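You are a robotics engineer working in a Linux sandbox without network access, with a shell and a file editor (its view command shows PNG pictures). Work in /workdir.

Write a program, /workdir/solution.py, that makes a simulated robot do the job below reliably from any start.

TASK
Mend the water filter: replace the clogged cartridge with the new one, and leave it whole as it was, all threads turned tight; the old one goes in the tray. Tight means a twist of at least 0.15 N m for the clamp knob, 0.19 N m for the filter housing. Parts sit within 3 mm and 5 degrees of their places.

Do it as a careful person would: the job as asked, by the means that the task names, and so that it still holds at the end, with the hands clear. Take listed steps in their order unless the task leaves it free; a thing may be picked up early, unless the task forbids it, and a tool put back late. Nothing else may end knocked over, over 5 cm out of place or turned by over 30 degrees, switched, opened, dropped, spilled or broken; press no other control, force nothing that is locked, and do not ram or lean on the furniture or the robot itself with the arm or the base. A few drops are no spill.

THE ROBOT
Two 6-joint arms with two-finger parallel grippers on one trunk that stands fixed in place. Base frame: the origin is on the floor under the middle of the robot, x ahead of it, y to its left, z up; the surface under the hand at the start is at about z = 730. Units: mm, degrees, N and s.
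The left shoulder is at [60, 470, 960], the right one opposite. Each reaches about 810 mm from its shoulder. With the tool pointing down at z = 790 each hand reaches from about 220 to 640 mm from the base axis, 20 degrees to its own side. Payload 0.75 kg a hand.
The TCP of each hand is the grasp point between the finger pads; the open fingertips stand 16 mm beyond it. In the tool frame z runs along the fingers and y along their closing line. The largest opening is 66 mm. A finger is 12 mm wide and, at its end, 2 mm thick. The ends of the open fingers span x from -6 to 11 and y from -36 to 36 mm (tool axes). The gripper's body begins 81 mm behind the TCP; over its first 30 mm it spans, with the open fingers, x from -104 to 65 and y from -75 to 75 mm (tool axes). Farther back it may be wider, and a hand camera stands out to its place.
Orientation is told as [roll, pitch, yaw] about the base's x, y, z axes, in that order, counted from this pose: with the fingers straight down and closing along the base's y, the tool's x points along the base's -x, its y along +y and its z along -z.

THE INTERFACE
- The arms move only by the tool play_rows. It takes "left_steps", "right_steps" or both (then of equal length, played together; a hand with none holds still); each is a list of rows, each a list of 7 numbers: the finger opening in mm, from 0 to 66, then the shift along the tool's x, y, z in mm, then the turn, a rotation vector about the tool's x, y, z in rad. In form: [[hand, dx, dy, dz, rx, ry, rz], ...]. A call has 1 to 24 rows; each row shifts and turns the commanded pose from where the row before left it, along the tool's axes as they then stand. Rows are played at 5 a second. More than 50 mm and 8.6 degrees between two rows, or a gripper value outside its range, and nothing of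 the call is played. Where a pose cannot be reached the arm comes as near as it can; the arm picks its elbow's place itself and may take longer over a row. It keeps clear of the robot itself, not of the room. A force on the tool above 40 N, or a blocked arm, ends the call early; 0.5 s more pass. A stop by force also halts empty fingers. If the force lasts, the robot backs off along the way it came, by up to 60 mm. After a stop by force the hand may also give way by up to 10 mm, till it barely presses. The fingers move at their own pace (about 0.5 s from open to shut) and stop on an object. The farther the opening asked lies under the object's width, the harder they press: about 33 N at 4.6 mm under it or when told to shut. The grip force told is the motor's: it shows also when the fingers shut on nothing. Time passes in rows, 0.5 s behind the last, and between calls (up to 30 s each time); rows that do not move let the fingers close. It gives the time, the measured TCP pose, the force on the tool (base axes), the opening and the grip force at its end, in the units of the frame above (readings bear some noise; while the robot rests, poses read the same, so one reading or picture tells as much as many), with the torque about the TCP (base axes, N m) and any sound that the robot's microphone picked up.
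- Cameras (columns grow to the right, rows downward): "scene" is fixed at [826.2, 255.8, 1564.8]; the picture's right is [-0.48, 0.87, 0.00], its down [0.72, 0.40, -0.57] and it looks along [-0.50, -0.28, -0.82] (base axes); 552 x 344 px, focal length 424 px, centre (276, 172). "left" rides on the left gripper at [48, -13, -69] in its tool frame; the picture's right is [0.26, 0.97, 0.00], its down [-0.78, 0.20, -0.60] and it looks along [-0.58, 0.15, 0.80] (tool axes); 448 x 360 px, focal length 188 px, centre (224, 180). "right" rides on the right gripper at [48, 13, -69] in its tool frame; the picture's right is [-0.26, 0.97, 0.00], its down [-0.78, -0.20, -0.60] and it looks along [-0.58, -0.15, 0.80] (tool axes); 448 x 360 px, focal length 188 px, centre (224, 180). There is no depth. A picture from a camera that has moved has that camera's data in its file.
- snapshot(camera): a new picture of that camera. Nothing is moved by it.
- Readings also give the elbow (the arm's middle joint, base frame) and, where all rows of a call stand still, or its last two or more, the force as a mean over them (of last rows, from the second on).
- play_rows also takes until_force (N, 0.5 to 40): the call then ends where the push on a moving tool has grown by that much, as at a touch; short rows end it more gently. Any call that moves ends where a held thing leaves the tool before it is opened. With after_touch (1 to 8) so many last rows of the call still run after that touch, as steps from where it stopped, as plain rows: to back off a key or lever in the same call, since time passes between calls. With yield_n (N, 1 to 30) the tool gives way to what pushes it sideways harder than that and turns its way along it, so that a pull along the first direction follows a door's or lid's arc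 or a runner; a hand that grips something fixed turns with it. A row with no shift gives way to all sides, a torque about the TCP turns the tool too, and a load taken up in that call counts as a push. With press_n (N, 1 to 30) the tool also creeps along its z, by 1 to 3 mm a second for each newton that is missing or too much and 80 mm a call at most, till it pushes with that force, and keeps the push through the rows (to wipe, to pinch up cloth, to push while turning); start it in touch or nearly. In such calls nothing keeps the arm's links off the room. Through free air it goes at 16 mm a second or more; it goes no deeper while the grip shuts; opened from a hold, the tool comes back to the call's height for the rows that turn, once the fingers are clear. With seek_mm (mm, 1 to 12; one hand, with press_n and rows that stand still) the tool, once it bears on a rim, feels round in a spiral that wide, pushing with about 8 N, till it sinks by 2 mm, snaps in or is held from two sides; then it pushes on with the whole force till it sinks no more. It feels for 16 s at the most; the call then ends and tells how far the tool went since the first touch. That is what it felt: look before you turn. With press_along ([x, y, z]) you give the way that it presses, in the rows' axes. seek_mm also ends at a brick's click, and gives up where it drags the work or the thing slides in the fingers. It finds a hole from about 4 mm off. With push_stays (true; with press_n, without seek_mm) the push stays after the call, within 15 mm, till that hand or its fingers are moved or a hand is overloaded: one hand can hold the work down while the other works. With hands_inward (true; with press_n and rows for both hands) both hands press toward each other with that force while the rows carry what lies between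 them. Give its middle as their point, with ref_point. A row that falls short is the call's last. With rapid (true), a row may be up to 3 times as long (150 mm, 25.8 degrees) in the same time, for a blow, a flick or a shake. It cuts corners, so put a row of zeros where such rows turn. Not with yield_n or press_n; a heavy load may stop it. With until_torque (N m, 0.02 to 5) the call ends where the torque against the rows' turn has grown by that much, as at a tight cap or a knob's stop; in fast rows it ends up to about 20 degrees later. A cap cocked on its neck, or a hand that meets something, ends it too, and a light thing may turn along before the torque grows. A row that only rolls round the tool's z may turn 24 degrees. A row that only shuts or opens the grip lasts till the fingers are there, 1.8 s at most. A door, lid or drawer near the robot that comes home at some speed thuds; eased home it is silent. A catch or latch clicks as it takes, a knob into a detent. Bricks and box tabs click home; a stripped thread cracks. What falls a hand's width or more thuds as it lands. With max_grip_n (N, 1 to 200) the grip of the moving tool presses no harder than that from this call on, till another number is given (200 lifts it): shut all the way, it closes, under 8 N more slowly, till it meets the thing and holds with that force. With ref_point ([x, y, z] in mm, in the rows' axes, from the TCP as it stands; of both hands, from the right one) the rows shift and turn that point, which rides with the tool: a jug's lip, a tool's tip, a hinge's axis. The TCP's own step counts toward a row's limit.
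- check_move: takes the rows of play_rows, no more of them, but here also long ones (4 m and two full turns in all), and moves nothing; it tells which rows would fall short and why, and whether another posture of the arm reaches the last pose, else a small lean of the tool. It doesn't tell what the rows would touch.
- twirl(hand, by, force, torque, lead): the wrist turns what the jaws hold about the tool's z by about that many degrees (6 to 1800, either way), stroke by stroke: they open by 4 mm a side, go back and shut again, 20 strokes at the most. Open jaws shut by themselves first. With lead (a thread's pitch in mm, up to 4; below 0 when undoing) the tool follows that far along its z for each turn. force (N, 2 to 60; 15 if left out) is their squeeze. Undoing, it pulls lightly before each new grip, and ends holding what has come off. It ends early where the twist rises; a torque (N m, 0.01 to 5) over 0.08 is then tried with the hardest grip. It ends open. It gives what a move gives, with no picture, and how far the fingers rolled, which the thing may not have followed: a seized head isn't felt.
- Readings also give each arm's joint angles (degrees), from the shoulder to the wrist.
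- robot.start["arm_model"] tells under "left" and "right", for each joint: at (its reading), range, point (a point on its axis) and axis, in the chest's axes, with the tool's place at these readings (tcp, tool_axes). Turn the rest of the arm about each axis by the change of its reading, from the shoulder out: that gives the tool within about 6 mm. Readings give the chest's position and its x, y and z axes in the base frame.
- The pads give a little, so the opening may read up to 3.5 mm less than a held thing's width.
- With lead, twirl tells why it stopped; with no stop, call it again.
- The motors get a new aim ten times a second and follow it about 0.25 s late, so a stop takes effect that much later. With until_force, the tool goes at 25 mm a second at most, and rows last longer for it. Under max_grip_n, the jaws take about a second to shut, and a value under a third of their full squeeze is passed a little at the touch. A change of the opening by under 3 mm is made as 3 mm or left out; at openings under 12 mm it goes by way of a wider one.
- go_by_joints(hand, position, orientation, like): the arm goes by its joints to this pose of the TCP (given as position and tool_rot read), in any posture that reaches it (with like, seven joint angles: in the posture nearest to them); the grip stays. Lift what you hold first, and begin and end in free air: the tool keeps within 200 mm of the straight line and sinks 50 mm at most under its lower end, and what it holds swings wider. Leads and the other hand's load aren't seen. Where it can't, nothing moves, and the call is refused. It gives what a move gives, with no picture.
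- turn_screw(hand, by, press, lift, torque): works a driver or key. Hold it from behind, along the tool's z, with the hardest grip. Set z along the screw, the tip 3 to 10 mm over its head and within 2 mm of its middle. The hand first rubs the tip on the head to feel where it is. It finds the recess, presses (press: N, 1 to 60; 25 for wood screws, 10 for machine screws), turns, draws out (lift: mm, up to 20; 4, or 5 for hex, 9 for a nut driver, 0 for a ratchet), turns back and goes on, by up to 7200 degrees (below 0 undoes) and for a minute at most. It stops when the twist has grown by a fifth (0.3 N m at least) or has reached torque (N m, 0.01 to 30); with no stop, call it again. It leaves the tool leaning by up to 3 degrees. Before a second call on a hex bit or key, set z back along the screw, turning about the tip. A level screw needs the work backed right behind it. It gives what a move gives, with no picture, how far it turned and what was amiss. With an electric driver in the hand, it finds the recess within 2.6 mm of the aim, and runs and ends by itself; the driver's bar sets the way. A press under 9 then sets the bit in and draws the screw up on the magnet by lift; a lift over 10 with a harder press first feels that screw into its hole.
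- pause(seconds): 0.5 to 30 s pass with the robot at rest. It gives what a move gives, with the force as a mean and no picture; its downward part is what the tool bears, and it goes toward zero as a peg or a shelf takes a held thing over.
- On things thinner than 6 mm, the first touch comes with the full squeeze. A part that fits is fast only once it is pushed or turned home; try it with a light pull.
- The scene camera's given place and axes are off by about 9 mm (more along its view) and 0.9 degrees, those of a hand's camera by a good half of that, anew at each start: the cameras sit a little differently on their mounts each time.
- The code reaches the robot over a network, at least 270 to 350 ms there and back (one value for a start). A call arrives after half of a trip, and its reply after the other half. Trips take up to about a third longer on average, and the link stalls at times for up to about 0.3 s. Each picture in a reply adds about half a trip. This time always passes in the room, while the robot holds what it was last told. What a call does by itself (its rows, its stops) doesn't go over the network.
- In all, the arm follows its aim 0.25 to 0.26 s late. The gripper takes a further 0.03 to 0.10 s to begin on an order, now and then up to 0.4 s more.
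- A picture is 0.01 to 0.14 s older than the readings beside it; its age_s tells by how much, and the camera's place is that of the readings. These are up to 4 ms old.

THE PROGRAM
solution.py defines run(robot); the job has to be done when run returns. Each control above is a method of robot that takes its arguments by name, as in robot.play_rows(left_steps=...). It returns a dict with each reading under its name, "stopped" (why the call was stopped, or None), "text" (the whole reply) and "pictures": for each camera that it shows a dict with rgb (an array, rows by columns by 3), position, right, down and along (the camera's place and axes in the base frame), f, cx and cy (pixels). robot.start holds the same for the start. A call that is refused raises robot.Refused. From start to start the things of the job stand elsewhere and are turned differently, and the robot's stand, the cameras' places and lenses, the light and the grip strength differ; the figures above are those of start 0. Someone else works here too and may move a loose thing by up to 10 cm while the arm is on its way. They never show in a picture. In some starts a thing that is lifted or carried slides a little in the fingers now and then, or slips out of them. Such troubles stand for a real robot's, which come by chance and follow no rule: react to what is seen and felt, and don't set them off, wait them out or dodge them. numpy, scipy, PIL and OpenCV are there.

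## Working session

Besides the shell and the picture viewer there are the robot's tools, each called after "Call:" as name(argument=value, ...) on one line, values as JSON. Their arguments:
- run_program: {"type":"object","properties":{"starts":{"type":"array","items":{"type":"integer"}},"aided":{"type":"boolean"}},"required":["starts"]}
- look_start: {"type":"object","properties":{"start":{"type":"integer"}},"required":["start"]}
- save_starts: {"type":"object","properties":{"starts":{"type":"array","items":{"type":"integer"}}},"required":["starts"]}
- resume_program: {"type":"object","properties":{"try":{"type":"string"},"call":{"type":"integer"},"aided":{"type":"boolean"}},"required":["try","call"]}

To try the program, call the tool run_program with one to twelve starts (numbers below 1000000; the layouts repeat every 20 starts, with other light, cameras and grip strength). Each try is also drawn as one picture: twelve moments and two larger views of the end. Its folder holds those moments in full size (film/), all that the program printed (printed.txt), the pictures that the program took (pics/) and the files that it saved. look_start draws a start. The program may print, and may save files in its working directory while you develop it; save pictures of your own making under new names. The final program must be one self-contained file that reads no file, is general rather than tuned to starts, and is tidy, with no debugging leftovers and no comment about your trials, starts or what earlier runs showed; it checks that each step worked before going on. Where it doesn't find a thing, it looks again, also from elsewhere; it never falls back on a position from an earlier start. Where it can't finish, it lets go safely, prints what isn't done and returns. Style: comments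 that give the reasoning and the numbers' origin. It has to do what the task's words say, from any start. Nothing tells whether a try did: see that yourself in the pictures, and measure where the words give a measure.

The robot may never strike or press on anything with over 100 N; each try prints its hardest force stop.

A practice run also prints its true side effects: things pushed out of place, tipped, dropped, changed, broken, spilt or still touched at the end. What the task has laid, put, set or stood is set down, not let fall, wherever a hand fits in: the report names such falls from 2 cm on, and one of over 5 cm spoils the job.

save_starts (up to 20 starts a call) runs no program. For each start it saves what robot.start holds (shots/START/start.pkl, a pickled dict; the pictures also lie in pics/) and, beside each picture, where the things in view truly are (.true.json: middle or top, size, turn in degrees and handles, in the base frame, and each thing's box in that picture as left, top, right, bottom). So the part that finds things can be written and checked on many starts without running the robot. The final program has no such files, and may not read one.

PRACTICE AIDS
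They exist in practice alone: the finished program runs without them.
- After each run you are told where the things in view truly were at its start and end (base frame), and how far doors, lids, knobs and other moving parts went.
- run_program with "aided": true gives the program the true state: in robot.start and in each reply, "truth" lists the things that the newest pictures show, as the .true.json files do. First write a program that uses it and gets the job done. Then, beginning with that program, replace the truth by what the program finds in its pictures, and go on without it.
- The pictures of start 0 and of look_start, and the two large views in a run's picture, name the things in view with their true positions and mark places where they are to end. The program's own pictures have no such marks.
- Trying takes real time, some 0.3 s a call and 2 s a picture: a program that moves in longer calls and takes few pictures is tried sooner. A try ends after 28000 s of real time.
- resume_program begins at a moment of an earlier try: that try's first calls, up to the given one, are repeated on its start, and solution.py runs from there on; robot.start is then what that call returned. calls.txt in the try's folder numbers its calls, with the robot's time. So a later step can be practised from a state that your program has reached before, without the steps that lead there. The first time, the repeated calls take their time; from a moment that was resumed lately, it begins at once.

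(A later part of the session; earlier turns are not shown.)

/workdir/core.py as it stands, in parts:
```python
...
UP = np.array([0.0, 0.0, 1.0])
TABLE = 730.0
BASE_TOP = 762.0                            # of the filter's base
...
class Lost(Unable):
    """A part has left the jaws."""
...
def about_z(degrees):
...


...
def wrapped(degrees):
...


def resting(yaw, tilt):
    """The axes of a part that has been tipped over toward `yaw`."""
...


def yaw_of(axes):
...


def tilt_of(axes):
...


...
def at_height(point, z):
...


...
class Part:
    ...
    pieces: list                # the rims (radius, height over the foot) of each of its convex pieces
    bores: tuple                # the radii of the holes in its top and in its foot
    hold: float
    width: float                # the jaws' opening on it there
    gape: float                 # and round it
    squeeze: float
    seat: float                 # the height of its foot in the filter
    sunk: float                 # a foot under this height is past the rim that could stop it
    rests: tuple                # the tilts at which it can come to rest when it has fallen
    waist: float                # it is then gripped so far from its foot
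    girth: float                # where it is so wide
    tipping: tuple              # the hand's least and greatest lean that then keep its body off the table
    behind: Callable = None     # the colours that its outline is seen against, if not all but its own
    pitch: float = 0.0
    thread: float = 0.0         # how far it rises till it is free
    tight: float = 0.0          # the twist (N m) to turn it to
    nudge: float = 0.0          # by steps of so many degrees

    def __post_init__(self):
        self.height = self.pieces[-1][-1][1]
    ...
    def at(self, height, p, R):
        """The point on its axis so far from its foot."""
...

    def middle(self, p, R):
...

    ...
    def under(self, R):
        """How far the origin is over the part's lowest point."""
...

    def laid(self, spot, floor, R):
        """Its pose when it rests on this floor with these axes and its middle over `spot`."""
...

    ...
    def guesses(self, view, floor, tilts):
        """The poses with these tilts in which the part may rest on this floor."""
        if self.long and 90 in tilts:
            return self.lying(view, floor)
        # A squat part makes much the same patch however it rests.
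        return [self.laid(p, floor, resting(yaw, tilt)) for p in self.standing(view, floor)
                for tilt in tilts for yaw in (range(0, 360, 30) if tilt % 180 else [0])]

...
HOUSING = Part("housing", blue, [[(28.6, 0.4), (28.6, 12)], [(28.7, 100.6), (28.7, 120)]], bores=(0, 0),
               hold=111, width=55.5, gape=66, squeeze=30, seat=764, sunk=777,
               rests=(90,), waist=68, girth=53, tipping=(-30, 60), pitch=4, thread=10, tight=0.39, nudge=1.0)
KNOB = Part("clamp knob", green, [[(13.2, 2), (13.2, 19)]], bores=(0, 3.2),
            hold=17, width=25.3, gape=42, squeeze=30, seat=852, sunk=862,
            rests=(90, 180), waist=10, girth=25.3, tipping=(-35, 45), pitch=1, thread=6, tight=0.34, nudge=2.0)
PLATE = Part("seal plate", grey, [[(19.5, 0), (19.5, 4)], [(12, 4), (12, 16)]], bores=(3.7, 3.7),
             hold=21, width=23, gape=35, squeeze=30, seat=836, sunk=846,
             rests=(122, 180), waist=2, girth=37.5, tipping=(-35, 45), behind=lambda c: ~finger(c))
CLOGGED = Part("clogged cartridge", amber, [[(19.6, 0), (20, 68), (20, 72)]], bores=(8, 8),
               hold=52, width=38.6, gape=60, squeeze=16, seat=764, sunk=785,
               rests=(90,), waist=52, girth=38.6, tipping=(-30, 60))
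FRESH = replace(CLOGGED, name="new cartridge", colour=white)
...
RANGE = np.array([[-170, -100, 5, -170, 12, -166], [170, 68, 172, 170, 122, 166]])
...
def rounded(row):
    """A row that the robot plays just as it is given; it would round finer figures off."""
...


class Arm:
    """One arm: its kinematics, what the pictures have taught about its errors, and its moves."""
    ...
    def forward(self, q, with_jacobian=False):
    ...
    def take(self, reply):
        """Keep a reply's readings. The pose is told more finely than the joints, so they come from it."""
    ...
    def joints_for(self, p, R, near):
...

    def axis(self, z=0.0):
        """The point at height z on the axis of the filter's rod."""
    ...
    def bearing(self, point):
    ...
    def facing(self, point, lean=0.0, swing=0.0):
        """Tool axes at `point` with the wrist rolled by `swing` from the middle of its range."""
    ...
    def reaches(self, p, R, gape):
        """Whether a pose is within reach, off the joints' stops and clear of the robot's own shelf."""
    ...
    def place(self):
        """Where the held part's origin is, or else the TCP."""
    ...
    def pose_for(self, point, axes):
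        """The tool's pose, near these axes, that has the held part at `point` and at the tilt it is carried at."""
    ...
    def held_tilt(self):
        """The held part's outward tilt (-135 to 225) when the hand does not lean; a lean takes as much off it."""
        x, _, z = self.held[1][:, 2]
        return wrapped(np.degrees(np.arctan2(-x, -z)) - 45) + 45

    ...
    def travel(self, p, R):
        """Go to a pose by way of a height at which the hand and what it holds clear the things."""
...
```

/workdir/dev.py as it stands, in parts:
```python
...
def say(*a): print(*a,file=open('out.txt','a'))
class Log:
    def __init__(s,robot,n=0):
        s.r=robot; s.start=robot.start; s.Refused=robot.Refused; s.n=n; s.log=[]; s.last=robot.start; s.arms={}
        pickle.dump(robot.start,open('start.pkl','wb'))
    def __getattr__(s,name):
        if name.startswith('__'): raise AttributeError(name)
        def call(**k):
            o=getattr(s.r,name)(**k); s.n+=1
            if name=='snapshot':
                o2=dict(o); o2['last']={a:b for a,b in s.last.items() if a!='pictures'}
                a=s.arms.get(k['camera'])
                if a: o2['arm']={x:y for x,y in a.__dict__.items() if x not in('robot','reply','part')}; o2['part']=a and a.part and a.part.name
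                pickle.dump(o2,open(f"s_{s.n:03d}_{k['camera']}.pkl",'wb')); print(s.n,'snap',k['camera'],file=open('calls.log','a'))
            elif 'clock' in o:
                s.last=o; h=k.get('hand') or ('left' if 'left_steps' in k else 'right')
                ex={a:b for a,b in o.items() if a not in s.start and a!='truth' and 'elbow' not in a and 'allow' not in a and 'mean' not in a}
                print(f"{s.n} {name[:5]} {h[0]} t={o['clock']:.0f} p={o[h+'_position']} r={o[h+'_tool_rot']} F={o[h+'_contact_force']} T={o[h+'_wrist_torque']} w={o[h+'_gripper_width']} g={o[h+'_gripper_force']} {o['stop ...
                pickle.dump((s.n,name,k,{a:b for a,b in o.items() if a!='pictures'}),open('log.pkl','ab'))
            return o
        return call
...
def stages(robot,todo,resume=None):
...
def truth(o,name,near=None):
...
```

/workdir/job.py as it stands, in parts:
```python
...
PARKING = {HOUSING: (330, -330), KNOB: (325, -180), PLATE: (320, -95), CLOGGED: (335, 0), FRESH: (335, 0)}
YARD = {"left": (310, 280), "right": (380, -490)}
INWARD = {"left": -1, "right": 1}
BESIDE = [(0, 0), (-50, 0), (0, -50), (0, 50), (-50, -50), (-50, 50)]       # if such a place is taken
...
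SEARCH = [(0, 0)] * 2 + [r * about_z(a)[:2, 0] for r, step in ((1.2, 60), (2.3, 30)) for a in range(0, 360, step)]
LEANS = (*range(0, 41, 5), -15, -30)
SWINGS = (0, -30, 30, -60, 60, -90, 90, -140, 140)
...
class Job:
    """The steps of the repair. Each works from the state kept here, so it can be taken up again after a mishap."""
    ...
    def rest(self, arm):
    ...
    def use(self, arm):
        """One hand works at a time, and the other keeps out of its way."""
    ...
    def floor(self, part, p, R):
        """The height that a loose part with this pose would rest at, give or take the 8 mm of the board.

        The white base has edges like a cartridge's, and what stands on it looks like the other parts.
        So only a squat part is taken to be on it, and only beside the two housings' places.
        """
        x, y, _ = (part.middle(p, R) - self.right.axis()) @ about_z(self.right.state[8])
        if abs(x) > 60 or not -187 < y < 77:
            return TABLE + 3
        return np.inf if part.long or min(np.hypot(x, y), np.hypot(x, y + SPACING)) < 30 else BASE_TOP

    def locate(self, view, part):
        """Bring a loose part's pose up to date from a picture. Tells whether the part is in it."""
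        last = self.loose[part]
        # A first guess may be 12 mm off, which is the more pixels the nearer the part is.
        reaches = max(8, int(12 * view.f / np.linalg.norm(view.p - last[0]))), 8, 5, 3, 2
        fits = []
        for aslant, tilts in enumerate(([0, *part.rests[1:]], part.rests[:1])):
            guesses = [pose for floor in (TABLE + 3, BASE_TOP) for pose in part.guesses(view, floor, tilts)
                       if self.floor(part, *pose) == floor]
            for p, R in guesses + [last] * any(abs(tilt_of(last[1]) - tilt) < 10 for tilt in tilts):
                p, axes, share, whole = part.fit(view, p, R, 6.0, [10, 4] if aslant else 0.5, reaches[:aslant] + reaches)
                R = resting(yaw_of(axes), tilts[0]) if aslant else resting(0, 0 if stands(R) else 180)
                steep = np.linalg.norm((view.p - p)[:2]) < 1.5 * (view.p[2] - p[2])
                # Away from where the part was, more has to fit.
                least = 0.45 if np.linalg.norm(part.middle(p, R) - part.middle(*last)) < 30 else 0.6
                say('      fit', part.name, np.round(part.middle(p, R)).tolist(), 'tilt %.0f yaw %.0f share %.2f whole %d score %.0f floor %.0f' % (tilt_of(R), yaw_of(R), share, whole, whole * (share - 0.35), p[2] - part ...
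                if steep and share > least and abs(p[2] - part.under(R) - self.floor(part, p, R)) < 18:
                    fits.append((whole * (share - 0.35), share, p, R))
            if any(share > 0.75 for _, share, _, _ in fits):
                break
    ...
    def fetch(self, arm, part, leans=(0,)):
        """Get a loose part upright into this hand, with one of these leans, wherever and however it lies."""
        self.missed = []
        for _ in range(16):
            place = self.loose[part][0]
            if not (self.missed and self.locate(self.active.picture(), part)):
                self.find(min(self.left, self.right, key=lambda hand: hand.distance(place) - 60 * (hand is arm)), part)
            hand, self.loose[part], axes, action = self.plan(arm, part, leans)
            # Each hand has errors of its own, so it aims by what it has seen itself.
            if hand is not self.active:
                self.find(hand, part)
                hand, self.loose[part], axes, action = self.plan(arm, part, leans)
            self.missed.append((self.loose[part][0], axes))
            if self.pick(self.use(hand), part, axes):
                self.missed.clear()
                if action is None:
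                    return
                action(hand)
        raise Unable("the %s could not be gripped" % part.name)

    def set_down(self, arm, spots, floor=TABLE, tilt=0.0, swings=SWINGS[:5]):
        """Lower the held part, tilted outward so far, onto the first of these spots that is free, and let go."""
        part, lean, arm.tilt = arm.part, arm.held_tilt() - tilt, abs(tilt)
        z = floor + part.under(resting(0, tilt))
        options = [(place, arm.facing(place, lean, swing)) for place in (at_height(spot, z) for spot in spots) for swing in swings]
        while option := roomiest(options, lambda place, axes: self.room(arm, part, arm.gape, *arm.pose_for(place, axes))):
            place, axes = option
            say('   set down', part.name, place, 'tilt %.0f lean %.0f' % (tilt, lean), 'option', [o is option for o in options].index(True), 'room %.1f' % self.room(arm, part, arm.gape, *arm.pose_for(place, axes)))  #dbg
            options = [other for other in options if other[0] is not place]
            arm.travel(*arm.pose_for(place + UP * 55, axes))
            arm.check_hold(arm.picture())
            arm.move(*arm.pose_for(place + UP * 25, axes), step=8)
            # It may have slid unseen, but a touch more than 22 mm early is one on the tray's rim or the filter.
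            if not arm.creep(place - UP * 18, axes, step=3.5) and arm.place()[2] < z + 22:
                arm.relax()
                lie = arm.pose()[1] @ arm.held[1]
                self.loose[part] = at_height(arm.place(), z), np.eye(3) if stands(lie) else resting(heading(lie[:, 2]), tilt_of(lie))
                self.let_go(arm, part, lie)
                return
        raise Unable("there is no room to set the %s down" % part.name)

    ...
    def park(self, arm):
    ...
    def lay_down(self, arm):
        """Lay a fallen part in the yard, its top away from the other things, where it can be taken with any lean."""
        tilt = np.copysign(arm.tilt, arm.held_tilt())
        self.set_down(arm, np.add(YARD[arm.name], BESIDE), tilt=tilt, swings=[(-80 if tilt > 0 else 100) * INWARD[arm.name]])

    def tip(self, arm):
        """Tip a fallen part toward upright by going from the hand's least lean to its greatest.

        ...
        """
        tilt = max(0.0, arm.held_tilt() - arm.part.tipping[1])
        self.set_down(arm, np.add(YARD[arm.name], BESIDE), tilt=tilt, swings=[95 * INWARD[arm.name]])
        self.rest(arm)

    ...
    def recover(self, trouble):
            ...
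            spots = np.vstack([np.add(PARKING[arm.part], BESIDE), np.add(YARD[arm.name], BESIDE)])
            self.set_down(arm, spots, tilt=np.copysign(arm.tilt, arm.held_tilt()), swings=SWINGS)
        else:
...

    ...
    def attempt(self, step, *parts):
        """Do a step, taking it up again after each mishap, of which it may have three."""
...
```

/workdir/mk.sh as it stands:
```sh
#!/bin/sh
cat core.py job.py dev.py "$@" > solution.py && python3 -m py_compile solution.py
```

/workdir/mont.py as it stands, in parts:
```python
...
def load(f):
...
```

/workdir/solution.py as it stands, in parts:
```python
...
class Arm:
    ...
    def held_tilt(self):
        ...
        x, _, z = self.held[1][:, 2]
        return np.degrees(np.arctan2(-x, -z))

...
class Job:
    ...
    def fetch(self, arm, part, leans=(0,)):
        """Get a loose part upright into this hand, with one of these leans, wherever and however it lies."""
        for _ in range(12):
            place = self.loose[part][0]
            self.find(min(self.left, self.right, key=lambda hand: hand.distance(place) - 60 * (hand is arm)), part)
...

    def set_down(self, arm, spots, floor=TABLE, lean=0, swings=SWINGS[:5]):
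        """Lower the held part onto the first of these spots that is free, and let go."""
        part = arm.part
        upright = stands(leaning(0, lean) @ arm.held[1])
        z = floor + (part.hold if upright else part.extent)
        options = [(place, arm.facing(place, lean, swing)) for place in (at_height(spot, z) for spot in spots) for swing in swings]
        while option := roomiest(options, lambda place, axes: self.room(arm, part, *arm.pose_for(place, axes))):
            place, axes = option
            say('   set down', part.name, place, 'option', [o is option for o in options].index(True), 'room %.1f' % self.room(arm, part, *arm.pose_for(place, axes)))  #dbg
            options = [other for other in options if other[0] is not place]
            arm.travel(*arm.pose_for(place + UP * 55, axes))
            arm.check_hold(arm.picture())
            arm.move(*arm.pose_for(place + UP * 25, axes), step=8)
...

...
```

```bash
cd /workdir; python3 - <<'E'
def rep(a,b,n=1):
    global s
    assert s.count(a)==n,(a,s.count(a))
    s=s.replace(a,b)
s=open('core.py').read()
rep('''outward tilt (-135 to 225) when''','''outward tilt when''')
rep("return wrapped(np.degrees(np.arctan2(-x, -z)) - 45) + 45","return np.degrees(np.arctan2(-x, -z))")
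open('core.py','w').write(s)
s=open('job.py').read()
rep('''        """Lower the held part, tilted outward so far, onto the first of these spots that is free, and let go."""
        part, lean, arm.tilt = arm.part, arm.held_tilt() - tilt, abs(tilt)
        z = floor + part.under(resting(0, tilt))
        options = [(place, arm.facing(place, lean, swing)) for place in (at_height(spot, z) for spot in spots) for swing in swings]
''','''        """Lower the held part onto the first of these spots that is free, and let go.

        It is to lie with this tilt, toward one of these swings. The hand faces that way or the opposite one.
        """
        part, arm.tilt = arm.part, tilt
        lean, about = min((wrapped(arm.held_tilt() - tilt), 0), (wrapped(arm.held_tilt() + tilt), 180),
                          key=lambda way: abs(way[0]))
        z = floor + part.under(resting(0, tilt))
        places = [at_height(spot, z) for spot in spots]
        options = [(place, arm.facing(place, lean, swing + about)) for place in places for swing in swings]
''')
rep('''        tilt = np.copysign(arm.tilt, arm.held_tilt())
        self.set_down(arm, np.add(YARD[arm.name], BESIDE), tilt=tilt, swings=[(-80 if tilt > 0 else 100) * INWARD[arm.name]])
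''','''        self.set_down(arm, np.add(YARD[arm.name], BESIDE), tilt=arm.tilt, swings=[-80 * INWARD[arm.name]])
''')
rep("tilt=np.copysign(arm.tilt, arm.held_tilt()), swings=SWINGS)","tilt=arm.tilt, swings=SWINGS)")
open('job.py','w').write(s)
E
cat > an31.py <<'E'
import pickle,numpy as np,sys
exec(open('core.py').read()+open('job.py').read())
L=[]
def say(*a):
    if a[0].strip() in('plan','set down'): L.append(a)
np.set_printoptions(precision=0,suppress=True,linewidth=200)
class R_:
    start=pickle.load(open('shots/4/start.pkl','rb')); Refused=Exception; n=0
Q=[]
def follow(self,poses,rest=1,way=0):
    for p,R in poses:
        q=self.joints_for(p,R,self.q); Q.append(np.r_[q,abs(q-self.q).max()]); self.q=q
    return self.q
def creep(self,point,axes,limit=7,step=3):
    p,R=self.pose_for(point,axes)
    if self.part and point[2]<self.place()[2]: p=p+UP*18
    self.follow([(p,R)]); return not self.part
def grip(self,o,**k): self.width=W[0]
Arm.follow=follow; Arm.retrack=Arm.relax=Arm.picture=lambda s:None; Arm.creep=creep; Arm.check_hold=lambda s,v:None; Arm.grip=grip
W=[0]
def locate(self,view,part):
    p,R=self.loose[part]; t=min((0,*part.rests),key=lambda x:abs(x-tilt_of(R))+(25 if x else 0)*(part is PLATE))
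    m=part.middle(p,R); self.loose[part]=part.laid(m,730 if self.floor(part,p,R)<740 else 762,resting(yaw_of(R) if t else 0,t)); W[0]=part.girth if t else part.width; return True
Job.locate=locate
def find(self,arm,part): self.use(arm); self.rest(arm); self.locate(None,part)
Job.find=find
def trial(part,xy,tilt,h,rod=(477,-150)):
    job=Job(R_()); job.right.state[6:]=[*rod,0]; job.left.clearance=835; job.stack=[CLOGGED] if part is not FRESH else []
    job.loose={x:(np.array([*PARKING[x],730.+x.hold]),np.eye(3)) for x in (HOUSING,KNOB,PLATE)}
    job.loose[part]=part.laid(np.array(xy,float),730,resting(h,tilt)); L.clear(); Q.clear()
    try: job.fetch(job.right,part); e=''
    except Unable as x: e=' FAIL '+str(x)[:30]
    q=np.array(Q); bad=len(q) and ((q[:,:6]<RANGE[0]-5)|(q[:,:6]>RANGE[1]+4)).any()
    s=''.join((a[2][0][0]+(a[2][3] or 'get')[0]+('' if a[2][2]=='room 8.0' else '(%s)'%a[2][2][5:-2]) if a[2] else '?') if a[0].strip()=='plan' else ('' if a[-1]=='room 8.0' else '[%s]'%a[-1][5:-2]) for a in L)
    return s+e+(' RANGE%s%s'%(q.min(0)[:6],q.max(0)) if bad else '')
if __name__=='__main__':
  for part,places in ((HOUSING,[(253,-382),(330,-420),(400,-330),(270,-270),(380,-250)]),(KNOB,[(283,-176),(385,-160),(435,-150),(440,-200),(560,-150)]),(PLATE,[(351,-87),(395,-150),(437,-130)]),(FRESH,[(371,-77),(256,-14),(560,60),(420,150)])):
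    for tilt in part.rests:
      for xy in places:
        print(part.name,tilt,xy,' | '.join(trial(part,xy,tilt,h) for h in (range(10,360,60) if tilt<180 else [0])),flush=True)
E
time python3 an31.py
```

```text
housing 90 (253, -382) rtrg | rtrg | rlrtrg | rlrtrg | rlrtrg | rtrg
housing 90 (330, -420) rlrtrg | rtrg | rlrtrg | rlrtrg | rtrg | rtrg
housing 90 (400, -330) rlrtrg | rl(5)rtrg | rl(3)rtrg | rtrg | rlrtrg | rl(3)rtrg
housing 90 (270, -270) rtrg | rtrg | rlrtrg | rlrtrg | rlrtrg | rtrg
housing 90 (380, -250) rlrtrg | rl(4)rtrg | rlrtrg RANGE[ -32.  -11.   79. -101.   17. -155.][ 50.  38. 133.  48.  96. 196.  33.] | rtrg | rl(5)rtrg | rl(5)rtrg RANGE[ -32.   -9.   79. -105.   16. -155.][ 50.  38. 133.  48.  96. 197.  35.]
clamp knob 90 (283, -176) rlrtrg | rtrg | rlrtrg | rlrtrg | rlrtrg | rlrtrg
clamp knob 90 (385, -160) rlrtrg | rl(5)rtrg | rl(6)rtrg | rtrg | rl(5)rtrg | rl(6)rtrg
clamp knob 90 (435, -150) rl(1)rtrg | rl(-4)rtrg | rl(-0)rtrg | rt(2)rg | rl(-4)rtrg | rl(-1)rtrg
clamp knob 90 (440, -200) rl(-0)rtrg | rl(-5)rtrg | rl(-4)rtrg | rl(-0)rtrg | rl(-5)rtrg | rl(-4)rtrg
clamp knob 90 (560, -150) rl(-2)rtrg | rl(-6)rtrg | rl(-6)rtrg | rl(-3)rtrg | rl(-7)rtrg | rl(-5)rtrg
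clamp knob 180 (283, -176) rtrlrtrg
clamp knob 180 (385, -160) rtrlrtrg
clamp knob 180 (435, -150) rt(-1)rlrtrg
clamp knob 180 (440, -200) rt(-1)rlrtrg
clamp knob 180 (560, -150) rl(-4)rtrlrtrg
seal plate 122 (351, -87) rlrtrg | rlrtrg | rtrg | rtrg | rtrg | rlrtrg
seal plate 122 (395, -150) rlrtrg | rl(-5)rtrg | rt(-5)rg | rl(2)rtrg | rt(-5)rg | rl(-4)rtrg
seal plate 122 (437, -130) rl(6)rtrg | rl(-4)rtrg | rl(6)rtrg | rl(2)rtrg | rl(-4)rtrg | rl(6)rtrg
seal plate 180 (351, -87) rtrtrg
seal plate 180 (395, -150) rl(6)rtrtrg RANGE[ -30.   -9.   79.  -51.   13. -162.][ 50.  42. 127.  84.  97. 240. 103.]
seal plate 180 (437, -130) rt(3)rtrg
new cartridge 90 (371, -77) rtrg | rlrtrg | ll(7)ll(7)ltlprg | rtrg | rlrtrg | ll(7)ll(7)ltlprg
new cartridge 90 (256, -14) rlrtrg | ltltlprg | rtrg | rlrtrg | rlrtrg | rtrg
new cartridge 90 (560, 60) ltlprg | llltlprg | ltlprg | ltlprg | llltlprg | ltlprg
new cartridge 90 (420, 150) ltlprg | ltlprg | llltlprg | ltlprg | ltlprg | llltlprg
real	0m44.715s
user	0m44.131s
sys	0m0.961s
```

```bash
cd /workdir
cat > x.py <<'E'
def tell(job,part):
    o=job.right.robot.snapshot(camera='scene'); t=truth(o,part.name.replace('housing','filter housing'),job.loose[part][0])
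    say('   TRUE',part.name,t and (t['centre'],t['tilt']))
def again(job,part):
    job.fetch(job.right,part); job.park(job.right); job.rest(job.right); tell(job,part)
def run(robot):
    init='r.gripped=r.tilt=l.gripped=l.tilt=0.; r.gape=l.gape=66.;'
    stages(robot,[('h',init+'job.attempt(again,job,HOUSING)'),('k','job.attempt(again,job,KNOB)'),('p','job.attempt(again,job,PLATE)')],'033_start43/state_h.pkl')
E
./mk.sh x.py
```

```text
(no output)
```

Call:
resume_program(try="033_start43", call=488, aided=true)

```text
start 43: the program ran to its end; ended at 6477 s after 3018 calls; force stops 0; side effects: none; picture: runs/035_start43/film.png
truly, at the start (base frame, mm): water filter base middle [485.0, -183.0, 828.0], turned -90.0 degrees; new cartridge middle [475.0, 70.0, 774.0], turned -90.0 degrees; seal plate middle [485.0, -106.0, 844.0], turned -90.0 degrees; carbon block middle [485.0, -206.0, 800.0], turned -90.0 degrees; seal plate middle [485.0, -206.0, 844.0], turned -90.0 degrees; filter housing middle [485.0, -106.0, 824.0], turned -90.0 degrees; filter housing middle [485.0, -206.0, 824.0], turned -90.0 degrees; clogged cartridge middle [485.0, -106.0, 800.0], turned -90.0 degrees; filter scrap top [500.0, 220.0, 734.0], turned -90.0 degrees; cartridge board middle [475.0, 70.0, 734.0], turned -90.0 degrees; tray middle [500.0, 220.0, 746.0], turned -90.0 degrees
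truly, at the end (base frame, mm): water filter base middle [477.0, -235.0, 828.0], turned -88.0 degrees; new cartridge middle [475.0, 70.0, 774.0], turned -90.0 degrees; seal plate middle [377.0, -473.0, 738.0], turned 89.0 degrees; carbon block middle [478.0, -258.0, 800.0], turned -88.0 degrees; seal plate middle [478.0, -258.0, 844.0], turned -88.0 degrees; clamp knob middle [322.0, -180.0, 739.0], turned 157.0 degrees; filter housing middle [326.0, -332.0, 790.0], turned 109.0 degrees; filter housing middle [478.0, -258.0, 824.0], turned -88.0 degrees; clogged cartridge middle [335.0, 4.0, 766.0], turned -65.0 degrees; filter scrap top [500.0, 220.0, 734.0], turned -90.0 degrees; tray middle [500.0, 220.0, 746.0], turned -90.0 degrees; cartridge board middle [475.0, 70.0, 734.0], turned -90.0 degrees
Mishap: the seal plate could not be gripped
Mishap: the seal plate could not be gripped
Mishap: the seal plate could not be gripped
Mishap: the seal plate could not be gripped
py", line 1697, in again
    job.fetch(job.right,part); job.park(job.right); job.rest(job.right); tell(job,part)
    ~~~~~~~~~^^^^^^^^^^^^^^^^
  File "solution.py", line 1268, in fetch
    raise Unable("the %s could not be gripped" % part.name)
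<run_path>.Unable: the seal plate could not be gripped
```

```bash
cd /workdir; grep "STATE\|plan\|set down\|locate\|TRUE\|MISHAP\|hold" runs/035_start43/out.txt | sed 's/, /,/g; s/^ *//' | cut -c1-120 | head -120
```

```text
locate housing [255.8,-377.8,765.9] tilt 90 yaw -147 share 0.74
plan housing ('right',5,'room 8.0','lay_down')
locate housing [258.4,-379.6,758.6] tilt 90 yaw -145 share 0.64
locate housing [258.0,-379.7,759.7] tilt 90 yaw -145 share 0.64
hold housing 0.0 share 0.39 [42.54,0.34,17.97] tilt [ 0.   0.  -0.1]
set down housing [ 380.  -490.   758.7] tilt 90 lean -15 option 0 room 8.0
hold housing 0.0 share 0.53 [42.52,0.54,17.72] tilt [ 0.1 -0.1 -0.2]
locate housing [376.0,-441.0,764.1] tilt 90 yaw -85 share 0.87
plan housing ('right',0,'room 8.0','tip')
locate housing [374.4,-443.1,758.3] tilt 90 yaw -84 share 0.75
locate housing [374.4,-443.3,758.0] tilt 90 yaw -84 share 0.72
hold housing 0.0 share 0.44 [-36.89,-0.25,-14.46] tilt [ 0.2 -0.5 -0.4]
set down housing [ 380. -490.  841.] tilt 1 lean 60 option 0 room 8.0
hold housing 0.0 share 0.19 [-41.64,-0.05,-13.29] tilt [ 0.1 -0.3 -0.2]
locate housing [382.4,-488.2,789.0] tilt 0 yaw 0 share 0.67
plan housing ('right',0,'room 8.0',None)
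locate housing [381.2,-488.9,789.4] tilt 0 yaw 0 share 0.73
locate housing [381.0,-489.1,789.5] tilt 0 yaw 0 share 0.69
hold housing 0.0 share 0.58 [0.49,0.81,0.09] tilt [-0.8  0.9 -0. ]
set down housing [ 330.  -330.   840.6] tilt 0 lean -1 option 0 room 8.0
hold housing 0.0 share 0.59 [0.47,0.83,0.05] tilt [ 0.6 -0.5  0. ]
TRUE housing ([326.0,-332.0,790.0],0)
STATE h call 625 t 992.3
locate clamp knob [286.3,-173.1,743.0] tilt 180 yaw 0 share 0.73
plan clamp knob ('right',2,'room 8.0','tip')
locate clamp knob [284.7,-173.5,744.0] tilt 180 yaw 0 share 0.98
locate clamp knob [284.9,-174.1,742.6] tilt 180 yaw 0 share 0.88
hold clamp knob 0.0 share 0.46 [-2.13,1.08,14.27] tilt [-0.1  0.2 -0.1]
set down clamp knob [ 380.  -490.   743.3] tilt 100 lean 45 option 0 room 8.0
hold clamp knob 0.0 share 0.53 [-2.35,0.76,14.57] tilt [-0.3  0.1 -0.2]
locate clamp knob [387.4,-498.3,747.0] tilt 90 yaw 89 share 1.00
plan clamp knob ('right',1,'room 8.0','lay_down')
locate clamp knob [387.8,-497.7,747.1] tilt 90 yaw -269 share 0.88
locate clamp knob [387.5,-495.5,747.4] tilt 90 yaw -88 share 0.78
hold clamp knob 0.0 share 0.54 [2.77,0.22,8.32] tilt [-0.   0.3  0.1]
hold clamp knob 6.0 share 0.59 [2.03,-0.08,9.39] tilt [ 0.   0.2 -0. ]
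set down clamp knob [ 380.  -490.   743.2] tilt 90 lean -0 option 0 room 8.0
hold clamp knob 0.0 share 0.60 [1.76,-0.12,9.63] tilt [ 0.   0.  -0.1]
locate clamp knob [381.2,-484.8,747.1] tilt 90 yaw -268 share 1.00
plan clamp knob ('right',0,'room 8.0','tip')
locate clamp knob [333.7,-399.9,742.1] tilt 180 yaw 0 share 0.84
locate clamp knob [333.5,-399.7,741.7] tilt 180 yaw 0 share 0.89
plan clamp knob ('right',3,'room 8.0','tip')
locate clamp knob [333.3,-397.9,743.0] tilt 180 yaw 0 share 0.86
locate clamp knob [333.3,-398.0,743.0] tilt 180 yaw 0 share 0.87
hold clamp knob 0.0 share 0.55 [-3.21,0.87,13.17] tilt [0.1 0.2 0.1]
set down clamp knob [ 380.  -490.   743.3] tilt 100 lean 45 option 0 room 8.0
hold clamp knob 0.0 share 0.54 [-3.29,0.54,13.27] tilt [-0.4  0.  -0.3]
locate clamp knob [379.9,-499.1,746.6] tilt 90 yaw -270 share 1.00
plan clamp knob ('right',1,'room 8.0','lay_down')
locate clamp knob [380.0,-497.8,747.8] tilt 90 yaw -268 share 0.88
locate clamp knob [379.7,-497.8,747.3] tilt 90 yaw -267 share 0.86
hold clamp knob 0.0 share 0.50 [3.46,0.08,9.22] tilt [-0.   0.3  0.1]
set down clamp knob [ 380.  -490.   743.2] tilt 90 lean -0 option 0 room 8.0
hold clamp knob 0.0 share 0.57 [2.77,-0.03,10.12] tilt [-0.   0.1  0. ]
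locate clamp knob [382.1,-482.7,744.0] tilt 90 yaw -86 share 1.00
plan clamp knob ('right',0,'room 8.0','tip')
locate clamp knob [381.8,-486.4,749.9] tilt 90 yaw -263 share 0.83
locate clamp knob [381.7,-486.6,749.0] tilt 90 yaw -261 share 0.85
hold clamp knob 0.0 share 0.34 [-4.05,0.44,4.66] tilt [ 0.1  0.2 -0.1]
set down clamp knob [ 380. -490.  747.] tilt 10 lean 45 option 0 room 8.0
hold clamp knob 0.0 share 0.52 [-3.95,0.65,4.47] tilt [ 0.   0.1 -0. ]
locate clamp knob [384.2,-485.4,740.0] tilt 0 yaw 0 share 0.96
plan clamp knob ('right',0,'room 8.0',None)
locate clamp knob [383.1,-486.6,739.0] tilt 0 yaw 0 share 0.96
locate clamp knob [382.8,-486.6,738.9] tilt 0 yaw 0 share 0.89
hold clamp knob 0.0 share 0.56 [0.63,0.1,0.69] tilt [ 0.  0. -0.]
set down clamp knob [ 325. -180.  745.] tilt 0 lean 0 option 0 room 8.0
hold clamp knob 0.0 share 0.58 [0.51,0.08,0.81] tilt [-0.  0.  0.]
TRUE clamp knob ([322.0,-180.0,739.0],0)
STATE k call 881 t 1467.5
locate seal plate [355.6,-83.5,737.9] tilt 180 yaw 0 share 1.00
plan seal plate ('right',8,'room 8.0','tip')
locate seal plate [352.9,-85.8,738.4] tilt 180 yaw 0 share 0.99
locate seal plate [353.0,-86.3,738.2] tilt 180 yaw 0 share 0.94
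hold seal plate 0.0 share 0.60 [-11.66,0.68,22.16] tilt [-0.1  0.  -0.1]
set down seal plate [ 380.  -490.   746.2] tilt 100 lean 45 option 0 room 8.0
hold seal plate 0.0 share 0.55 [-11.78,0.53,22.42] tilt [-0.  0. -0.]
locate seal plate [395.0,-466.3,738.4] tilt 180 yaw 0 share 1.00
plan seal plate ('right',1,'room 8.0','tip')
locate seal plate [392.8,-467.6,737.4] tilt 180 yaw 0 share 0.99
locate seal plate [392.7,-467.7,737.4] tilt 180 yaw 0 share 0.96
hold seal plate 0.0 share 0.72 [-9.73,0.41,23.26] tilt [-0.1  0.  -0.1]
set down seal plate [ 380.  -490.   746.2] tilt 100 lean 45 option 0 room 8.0
hold seal plate 0.0 share 0.56 [-9.76,0.32,23.46] tilt [-0.  0. -0.]
locate seal plate [378.1,-474.6,738.7] tilt 180 yaw 0 share 1.00
plan seal plate ('right',1,'room 8.0','tip')
locate seal plate [376.1,-476.0,737.3] tilt 180 yaw 0 share 1.00
locate seal plate [375.9,-476.2,737.4] tilt 180 yaw 0 share 0.97
hold seal plate 0.0 share 0.76 [-9.88,0.26,23.46] tilt [-0.1 -0.  -0.1]
set down seal plate [ 380.  -490.   746.3] tilt 100 lean 45 option 0 room 8.0
hold seal plate 0.0 share 0.55 [-9.87,0.25,23.5] tilt [-0.  0. -0.]
locate seal plate [389.2,-469.0,738.7] tilt 180 yaw 0 share 1.00
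plan seal plate ('right',1,'room 8.0','tip')
locate seal plate [387.5,-470.1,737.6] tilt 180 yaw 0 share 1.00
locate seal plate [387.4,-470.2,737.4] tilt 180 yaw 0 share 1.00
hold seal plate 0.0 share 0.75 [-9.58,0.34,24.08] tilt [-0.1 -0.  -0.1]
set down seal plate [ 380.  -490.   746.2] tilt 100 lean 45 option 0 room 8.0
hold seal plate 0.0 share 0.56 [-9.56,0.29,24.16] tilt [-0.  0. -0.]
locate seal plate [386.8,-470.8,738.3] tilt 180 yaw 0 share 1.00
plan seal plate ('right',1,'room 8.0','tip')
locate seal plate [385.1,-472.1,737.4] tilt 180 yaw 0 share 0.99
locate seal plate [384.7,-472.0,737.2] tilt 180 yaw 0 share 0.99
hold seal plate 0.0 share 0.74 [-10.05,0.31,22.75] tilt [-0.1  0.  -0.1]
set down seal plate [ 380.  -490.   746.3] tilt 100 lean 45 option 0 room 8.0
hold seal plate 0.0 share 0.57 [-10.02,0.24,22.91] tilt [-0. -0. -0.]
locate seal plate [383.6,-477.5,738.4] tilt 180 yaw 0 share 1.00
plan seal plate ('right',1,'room 8.0','tip')
locate seal plate [381.7,-479.0,737.5] tilt 180 yaw 0 share 1.00
locate seal plate [381.7,-479.0,737.5] tilt 180 yaw 0 share 1.00
hold seal plate 0.0 share 0.73 [-11.39,0.58,23.24] tilt [-0.1  0.  -0.1]
set down seal plate [ 380.  -490.   746.3] tilt 100 lean 45 option 0 room 8.0
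hold seal plate 0.0 share 0.52 [-11.44,0.43,23.48] tilt [-0.  0. -0.]
locate seal plate [386.8,-461.8,739.1] tilt 180 yaw 0 share 1.00
plan seal plate ('right',1,'room 8.0','tip')
locate seal plate [385.1,-463.0,737.6] tilt 180 yaw 0 share 0.99
locate seal plate [384.6,-463.1,737.4] tilt 180 yaw 0 share 0.98
hold seal plate 0.0 share 0.78 [-9.78,0.38,24.48] tilt [-0.1 -0.  -0.1]
set down seal plate [ 380.  -490.   746.1] tilt 100 lean 45 option 0 room 8.0
hold seal plate 0.0 share 0.51 [-9.8,0.33,24.71] tilt [-0.  0. -0.]
```

```bash
cd /workdir
python3 - <<'E'
def rep(a,b,n=1):
    global s
    assert s.count(a)==n,(a,s.count(a))
    s=s.replace(a,b)
s=open('core.py').read()
rep("rests=(90,), waist=68","rests=(0, 90), waist=68")
rep("rests=(90, 180), waist=10","rests=(0, 90, 180), waist=10")
rep("rests=(122, 180), waist=2, girth=37.5, tipping=(-35, 45)","rests=(0, 180), waist=2, girth=37.5, tipping=(-35, 98)")
rep("rests=(90,), waist=52","rests=(0, 90), waist=52")
rep("# the tilts at which it can come to rest when it has fallen","# the tilts at which it can come to rest")
rep("# it is then gripped so far from its foot","# when it has fallen over, it is gripped so far from its foot")
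rep("# the hand's least and greatest lean that then keep its body off the table","# the hand's leans before and after tipping it up, as far as the table allows")
rep("for yaw in (range(0, 360, 30) if tilt % 180 else [0])]","for yaw in (range(0, 180, 30) if tilt == 90 else [0])]")
open('core.py','w').write(s)
s=open('job.py').read()
rep('''        for aslant, tilts in enumerate(([0, *part.rests[1:]], part.rests[:1])):
            guesses = [pose for floor in (TABLE + 3, BASE_TOP) for pose in part.guesses(view, floor, tilts)
''','''        for lying in (False, True):
            tilts = [tilt for tilt in part.rests if (tilt == 90) == lying]
            guesses = [pose for floor in FLOORS[:3 if part is PLATE else 2] for pose in part.guesses(view, floor, tilts)
''')
rep("[10, 4] if aslant else 0.5, reaches[:aslant] + reaches)","[10, 4] if lying else 0.5, reaches[:lying] + reaches)")
rep("resting(yaw_of(axes), tilts[0]) if aslant else","resting(yaw_of(axes), 90) if lying else")
rep('''        x, y, _ = (part.middle(p, R) - self.right.axis()) @ about_z(self.right.state[8])
        if abs(x) > 60 or not -187 < y < 77:
            return TABLE + 3
''','''        table, base, cap = FLOORS
        if part is PLATE and np.linalg.norm((p - self.loose[HOUSING][0])[:2]) < HOUSING.extent:
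            return cap
        x, y, _ = (part.middle(p, R) - self.right.axis()) @ about_z(self.right.state[8])
        if abs(x) > 60 or not -187 < y < 77:
            return table
''')
rep("< 30 else BASE_TOP","< 30 else base")
rep('''LEANS = (''','''# A loose part rests on the table or the 8 mm board, on the filter's base, or on the parked housing.
FLOORS = TABLE + 3, BASE_TOP, TABLE + HOUSING.height
LEANS = (''')
rep('''"""The height that a loose part with this pose would rest at, give or take the 8 mm of the board.''','''"""The height that a loose part with this pose would rest at.''')
rep('''        tilt = max(0.0, arm.held_tilt() - arm.part.tipping[1])
        self.set_down(arm, np.add(YARD[arm.name], BESIDE), tilt=tilt, swings=[95 * INWARD[arm.name]])
''','''        tilt, swing = max(0.0, arm.held_tilt() - arm.part.tipping[1]), 95 * INWARD[arm.name]
        spots, floor = np.add(YARD[arm.name], BESIDE), TABLE
        if arm.part is PLATE:
            # It has no rest on its side, so it is turned over in one go, which needs a raised place: the
            # housing's cap. Its low edge is set a radius beyond the middle, onto which it then drops.
            self.find(arm, HOUSING)
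            cap = self.loose[HOUSING][0]
            spots, floor = [cap + 17 * about_z(arm.bearing(cap) + swing)[:, 0]], FLOORS[2]
        self.set_down(self.use(arm), spots, floor, tilt, [swing])
''')
rep("for _ in range(16):\n            place = self.loose","for _ in range(12):\n            place = self.loose")
open('job.py','w').write(s)
s=open('dev.py').read()
rep("            o=getattr(s.r,name)(**k); s.n+=1\n","            s.made+=1\n            if s.made>BUDGET[0]: raise RuntimeError('budget')\n            o=getattr(s.r,name)(**k); s.n+=1\n")
rep("s.r=robot;","s.made=0; s.r=robot;")
rep("class Log:","BUDGET=[1800]\nclass Log:")
open('dev.py','w').write(s)
E
python3 - <<'E'
import re
s=open('/workdir/an31.py').read()
s=s.replace("key=lambda x:abs(x-tilt_of(R))+(25 if x else 0)*(part is PLATE))","key=lambda x:abs(x-tilt_of(R)))").replace("730 if self.floor(part,p,R)<740 else 762","730 if self.floor(part,p,R)<740 else self.floor(part,p,R)").replace("for tilt in part.rests:","for tilt in part.rests[1:]:")
s=s.replace("def find(self,arm,part): self.use(arm); self.rest(arm); self.locate(None,part)","def find(self,arm,part):\n    self.use(arm); self.rest(arm); w=W[0]; self.locate(None,part)\n    if arm.part: W[0]=w")
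open('/workdir/an31.py','w').write(s)
E
python3 - <<'E'
from an31 import *
import an31
for xy in [(351,-87),(395,-150),(437,-130),(300,-20),(280,-250)]:
    print(xy,trial(PLATE,xy,180,0)); q=np.array(Q); print(q.min(0),q.max(0))
E
cat > x.py <<'E'
def tell(job,part):
    o=job.right.robot.snapshot(camera='scene'); t=truth(o,part.name.replace('housing','filter housing'),job.loose[part][0])
    say('   TRUE',part.name,t and (t['centre'],t['tilt']))
def again(job,part):
    job.fetch(job.right,part); job.park(job.right); job.rest(job.right); tell(job,part)
def run(robot):
    BUDGET[0]=200
    stages(robot,[('p','again(job,PLATE)')],'035_start43/state_k.pkl')
E
./mk.sh x.py
```

```text
(351, -87) rt[0]rg(5)
[  -3.   -6.   55.  -26.   51. -160.    0.] [ 64.  60. 127.  59. 116.  50.   7.]
(395, -150) rl(6)rt[0]rg(5) RANGE[ -13.   -8.   79.  -19.   13. -162.][ 50.  49. 127.  84. 116. 240. 103.]
[ -13.   -8.   79.  -19.   13. -162.    0.] [ 50.  49. 127.  84. 116. 240. 103.]
(437, -130) rt(3)[0]rg(5)
[  -3.   -6.   68.  -36.   51. -160.    0.] [ 55.  50. 127.  59. 116.  50.   7.]
(300, -20) rt[0]rg(5)
[  -3.   -6.   79.   -0.   30. -160.    0.] [ 52.  49. 127.  64. 116. 105.   7.]
(280, -250) rt[0]rg(5)
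[  -3.   -6.   79.  -13.   51. -160.    0.] [ 53.  49. 127.  59. 116.  50.   7.]
```

Call:
resume_program(try="035_start43", call=881, aided=true)

```text
start 43: the program ran to its end; ended at 1621 s after 82 calls; force stops 0; side effects: none; picture: runs/036_start43/film.png
truly, at the start (base frame, mm): water filter base middle [485.0, -183.0, 828.0], turned -90.0 degrees; new cartridge middle [475.0, 70.0, 774.0], turned -90.0 degrees; seal plate middle [485.0, -106.0, 844.0], turned -90.0 degrees; carbon block middle [485.0, -206.0, 800.0], turned -90.0 degrees; seal plate middle [485.0, -206.0, 844.0], turned -90.0 degrees; filter housing middle [485.0, -106.0, 824.0], turned -90.0 degrees; filter housing middle [485.0, -206.0, 824.0], turned -90.0 degrees; clogged cartridge middle [485.0, -106.0, 800.0], turned -90.0 degrees; filter scrap top [500.0, 220.0, 734.0], turned -90.0 degrees; cartridge board middle [475.0, 70.0, 734.0], turned -90.0 degrees; tray middle [500.0, 220.0, 746.0], turned -90.0 degrees
truly, at the end (base frame, mm): water filter base middle [477.0, -235.0, 828.0], turned -88.0 degrees; new cartridge middle [475.0, 70.0, 774.0], turned -90.0 degrees; seal plate middle [318.0, -95.0, 738.0], turned 152.0 degrees; carbon block middle [478.0, -258.0, 800.0], turned -88.0 degrees; seal plate middle [478.0, -258.0, 844.0], turned -88.0 degrees; clamp knob middle [322.0, -180.0, 739.0], turned 157.0 degrees; filter housing middle [326.0, -332.0, 790.0], turned 109.0 degrees; filter housing middle [478.0, -258.0, 824.0], turned -88.0 degrees; clogged cartridge middle [335.0, 4.0, 766.0], turned -65.0 degrees; filter scrap top [500.0, 220.0, 734.0], turned -90.0 degrees; tray middle [500.0, 220.0, 746.0], turned -90.0 degrees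; cartridge board middle [475.0, 70.0, 734.0], turned -90.0 degrees
```

```bash
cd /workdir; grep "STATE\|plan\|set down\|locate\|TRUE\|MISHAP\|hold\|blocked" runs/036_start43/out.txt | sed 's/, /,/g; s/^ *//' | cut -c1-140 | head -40
```

```text
locate seal plate [355.3,-83.6,738.6] tilt 180 yaw 0 share 1.00
plan seal plate ('right',8,'room 8.0','tip')
locate seal plate [352.8,-86.0,738.5] tilt 180 yaw 0 share 1.00
locate seal plate [352.9,-86.1,738.1] tilt 180 yaw 0 share 0.94
hold seal plate 0.0 share 0.57 [-11.98,0.76,22.59] tilt [-0.2 -0.  -0.1]
locate housing [331.3,-329.2,787.9] tilt 0 yaw 0 share 0.67
set down seal plate [ 322.2 -314.8  878.6] tilt 47 lean 98 option 0 room 1.6
hold seal plate 0.0 share 0.49 [-12.08,0.61,22.64] tilt [-0.  0. -0.]
creep blocked at 883.8 [[-1.1,-0.7,-0.2,3.2],[-0.8,-0.3,-0.2,3.2],[-1.0,0.3,-0.2,4.1],[-0.9,0.1,-0.3,4.2],[-0.6,-0.2,0.3,7.2]] [[-0.17,-1.8,
locate seal plate None
locate seal plate [336.3,-330.8,856.0] tilt 0 yaw 0 share 0.77
plan seal plate ('right',0,'room 5.1',None)
locate seal plate [335.8,-329.7,858.8] tilt 0 yaw 0 share 0.88
locate seal plate [336.0,-329.6,859.6] tilt 0 yaw 0 share 0.74
hold seal plate 0.0 share 0.56 [1.32,0.28,0.91] tilt [-0.1  0.1 -0. ]
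set down seal plate [320. -95. 751.] tilt 0 lean -0 option 0 room 8.0
hold seal plate 0.0 share 0.61 [1.25,0.2,1.13] tilt [-0.1 -0.  -0. ]
creep blocked at 751.0 [[-0.8,0.2,-0.5,3.0],[0.1,0.4,0.6,2.9],[0.3,-0.3,0.5,3.7],[0.4,-0.1,0.8,4.1],[1.8,0.4,4.1,9.5]] [[-0.23,-1.54,-1.0,-0
TRUE seal plate ([318.0,-95.0,738.0],0)
STATE p call 963 t 1620.0
```

```bash
cd /workdir; python3 - <<'E'
from an31 import *
import an31
print(trial(PLATE,(395,-150),180,0)); q=np.array(Q); k=np.argmax(q[:,6]); print(q[k-14:k+6]); print([ (a[0],a[2:6]) for a in L][:2])
E
cat > x.py <<'E'
def tell(job,part):
    log=job.right.robot
    for cam in ('right','scene'):
        ts=[t for t in log.snapshot(camera=cam)['truth'] if t['name']==part.name and np.linalg.norm(np.array(t['centre'][:2])-job.right.axis()[:2]-[0,-100])>20]
        if ts: say('   TRUE',part.name,ts[0]['centre'],ts[0]['tilt'],'call',log.n); return
    say('   TRUE unseen')
def again(job,part):
    job.fetch(job.right,part); job.park(job.right); job.rest(job.right); tell(job,part)
def drop(job,part,off,way):
    r=job.right; job.fetch(r,part)
    p=r.axis(892+part.hold)+[*off,0]; R=r.facing(p); way=np.array(way,float)
    r.travel(p-2*way,R)
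    rows=[[0]+rounded(np.r_[R.T@way,0,0,0]).tolist()]*2+[[part.gape]+rounded(np.r_[R.T@way,0,0,0]).tolist()]*3
    r.part=None; r.opening=part.gape
    r.take(r.robot.play_rows(right_steps=rows)); r.command=r.forward(r.q); r.tracked=False
    r.robot.pause(seconds=1); tell(job,part)
    job.attempt(job.recover,Lost(r,part)); job.attempt(again,job,part)
def run(robot):
    BUDGET[0]=750
    init='r.gripped=r.tilt=l.gripped=l.tilt=0.; r.gape=l.gape=66.;'
    stages(robot,[('p',init+'drop(job,PLATE,(-40,-5),(-2,0,0))'),('k','drop(job,KNOB,(-36,-10),(-2,0,0))')],'031_start43/state_4.pkl')
E
./mk.sh x.py
```

```text
rl(6)rt[0]rg(5) RANGE[ -13.   -8.   79.  -19.   13. -162.][ 50.  49. 127.  84. 116. 240. 103.]
[[ 38.  25. 117.  57.  16. 153.   3.]
 [ 38.  25. 117.  57.  16. 156.   3.]
 [ 38.  25. 117.  57.  16. 158.   2.]
 [ 38.  25. 117.  58.  16. 160.   2.]
 [ 38.  25. 117.  58.  16. 161.   2.]
 [ 38.  25. 117.  58.  16. 163.   1.]
 [ 38.  25. 117.  58.  16. 164.   1.]
 [ 38.  25. 117.  58.  16. 164.   1.]
 [ 38.  25. 117.  58.  16. 164.   0.]
 [ 38.  26. 117.  60.  15. 162.   2.]
 [ 38.  27. 117.  64.  15. 158.   4.]
 [ 38.  28. 117.  68.  14. 154.   4.]
 [ 38.  29. 117.  70.  14. 152.   2.]
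 [ 38.  33. 117.  84.  13. 137.  15.]
 [ 49.  35. 101. -19.  35. 240. 103.]
 [ 49.  35. 101. -19.  35. 240.   0.]
 [ 49.  35. 101. -19.  35. 240.   1.]
 [ 49.  35. 101. -19.  35. 239.   1.]
 [ 49.  35. 101. -19.  35. 238.   1.]
 [ 49.  35. 101. -19.  35. 236.   1.]]
[('   plan', (('right', 215, 'room 6.6', 'lay_down'),)), ('   set down', (array([ 380., -490.,  725.]), 'tilt 180 lean -15', 'option', 0))]
```

Call:
resume_program(try="031_start43", call=274, aided=true)

```text
start 43: the program ran to its end; ended at 1667 s after 453 calls; force stops 0; side effects: none; picture: runs/037_start43/film.png
truly, at the start (base frame, mm): water filter base middle [485.0, -183.0, 828.0], turned -90.0 degrees; new cartridge middle [475.0, 70.0, 774.0], turned -90.0 degrees; seal plate middle [485.0, -106.0, 844.0], turned -90.0 degrees; carbon block middle [485.0, -206.0, 800.0], turned -90.0 degrees; seal plate middle [485.0, -206.0, 844.0], turned -90.0 degrees; filter housing middle [485.0, -106.0, 824.0], turned -90.0 degrees; filter housing middle [485.0, -206.0, 824.0], turned -90.0 degrees; clogged cartridge middle [485.0, -106.0, 800.0], turned -90.0 degrees; filter scrap top [500.0, 220.0, 734.0], turned -90.0 degrees; cartridge board middle [475.0, 70.0, 734.0], turned -90.0 degrees; tray middle [500.0, 220.0, 746.0], turned -90.0 degrees
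truly, at the end (base frame, mm): water filter base middle [477.0, -235.0, 828.0], turned -88.0 degrees; new cartridge middle [475.0, 70.0, 774.0], turned -90.0 degrees; seal plate middle [398.0, -217.0, 744.0], turned 127.0 degrees; carbon block middle [478.0, -258.0, 800.0], turned -88.0 degrees; seal plate middle [478.0, -258.0, 844.0], turned -88.0 degrees; clamp knob middle [322.0, -179.0, 739.0], turned -89.0 degrees; filter housing middle [326.0, -333.0, 790.0], turned -165.0 degrees; clamp knob middle [478.0, -258.0, 861.0], turned -88.0 degrees; filter housing middle [478.0, -258.0, 824.0], turned -88.0 degrees; clogged cartridge middle [474.0, -158.0, 800.0], turned -88.0 degrees; filter scrap top [500.0, 220.0, 734.0], turned -90.0 degrees; cartridge board middle [475.0, 70.0, 734.0], turned -90.0 degrees; tray middle [500.0, 220.0, 746.0], turned -90.0 degrees
Mishap: the seal plate could not be gripped
Mishap: the seal plate could not be gripped
Mishap: the seal plate could not be gripped
Mishap: the seal plate could not be gripped
py", line 1716, in again
    job.fetch(job.right,part); job.park(job.right); job.rest(job.right); tell(job,part)
    ~~~~~~~~~^^^^^^^^^^^^^^^^
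  File "solution.py", line 1274, in fetch
    raise Unable("the %s could not be gripped" % part.name)
<run_path>.Unable: the seal plate could not be gripped
```

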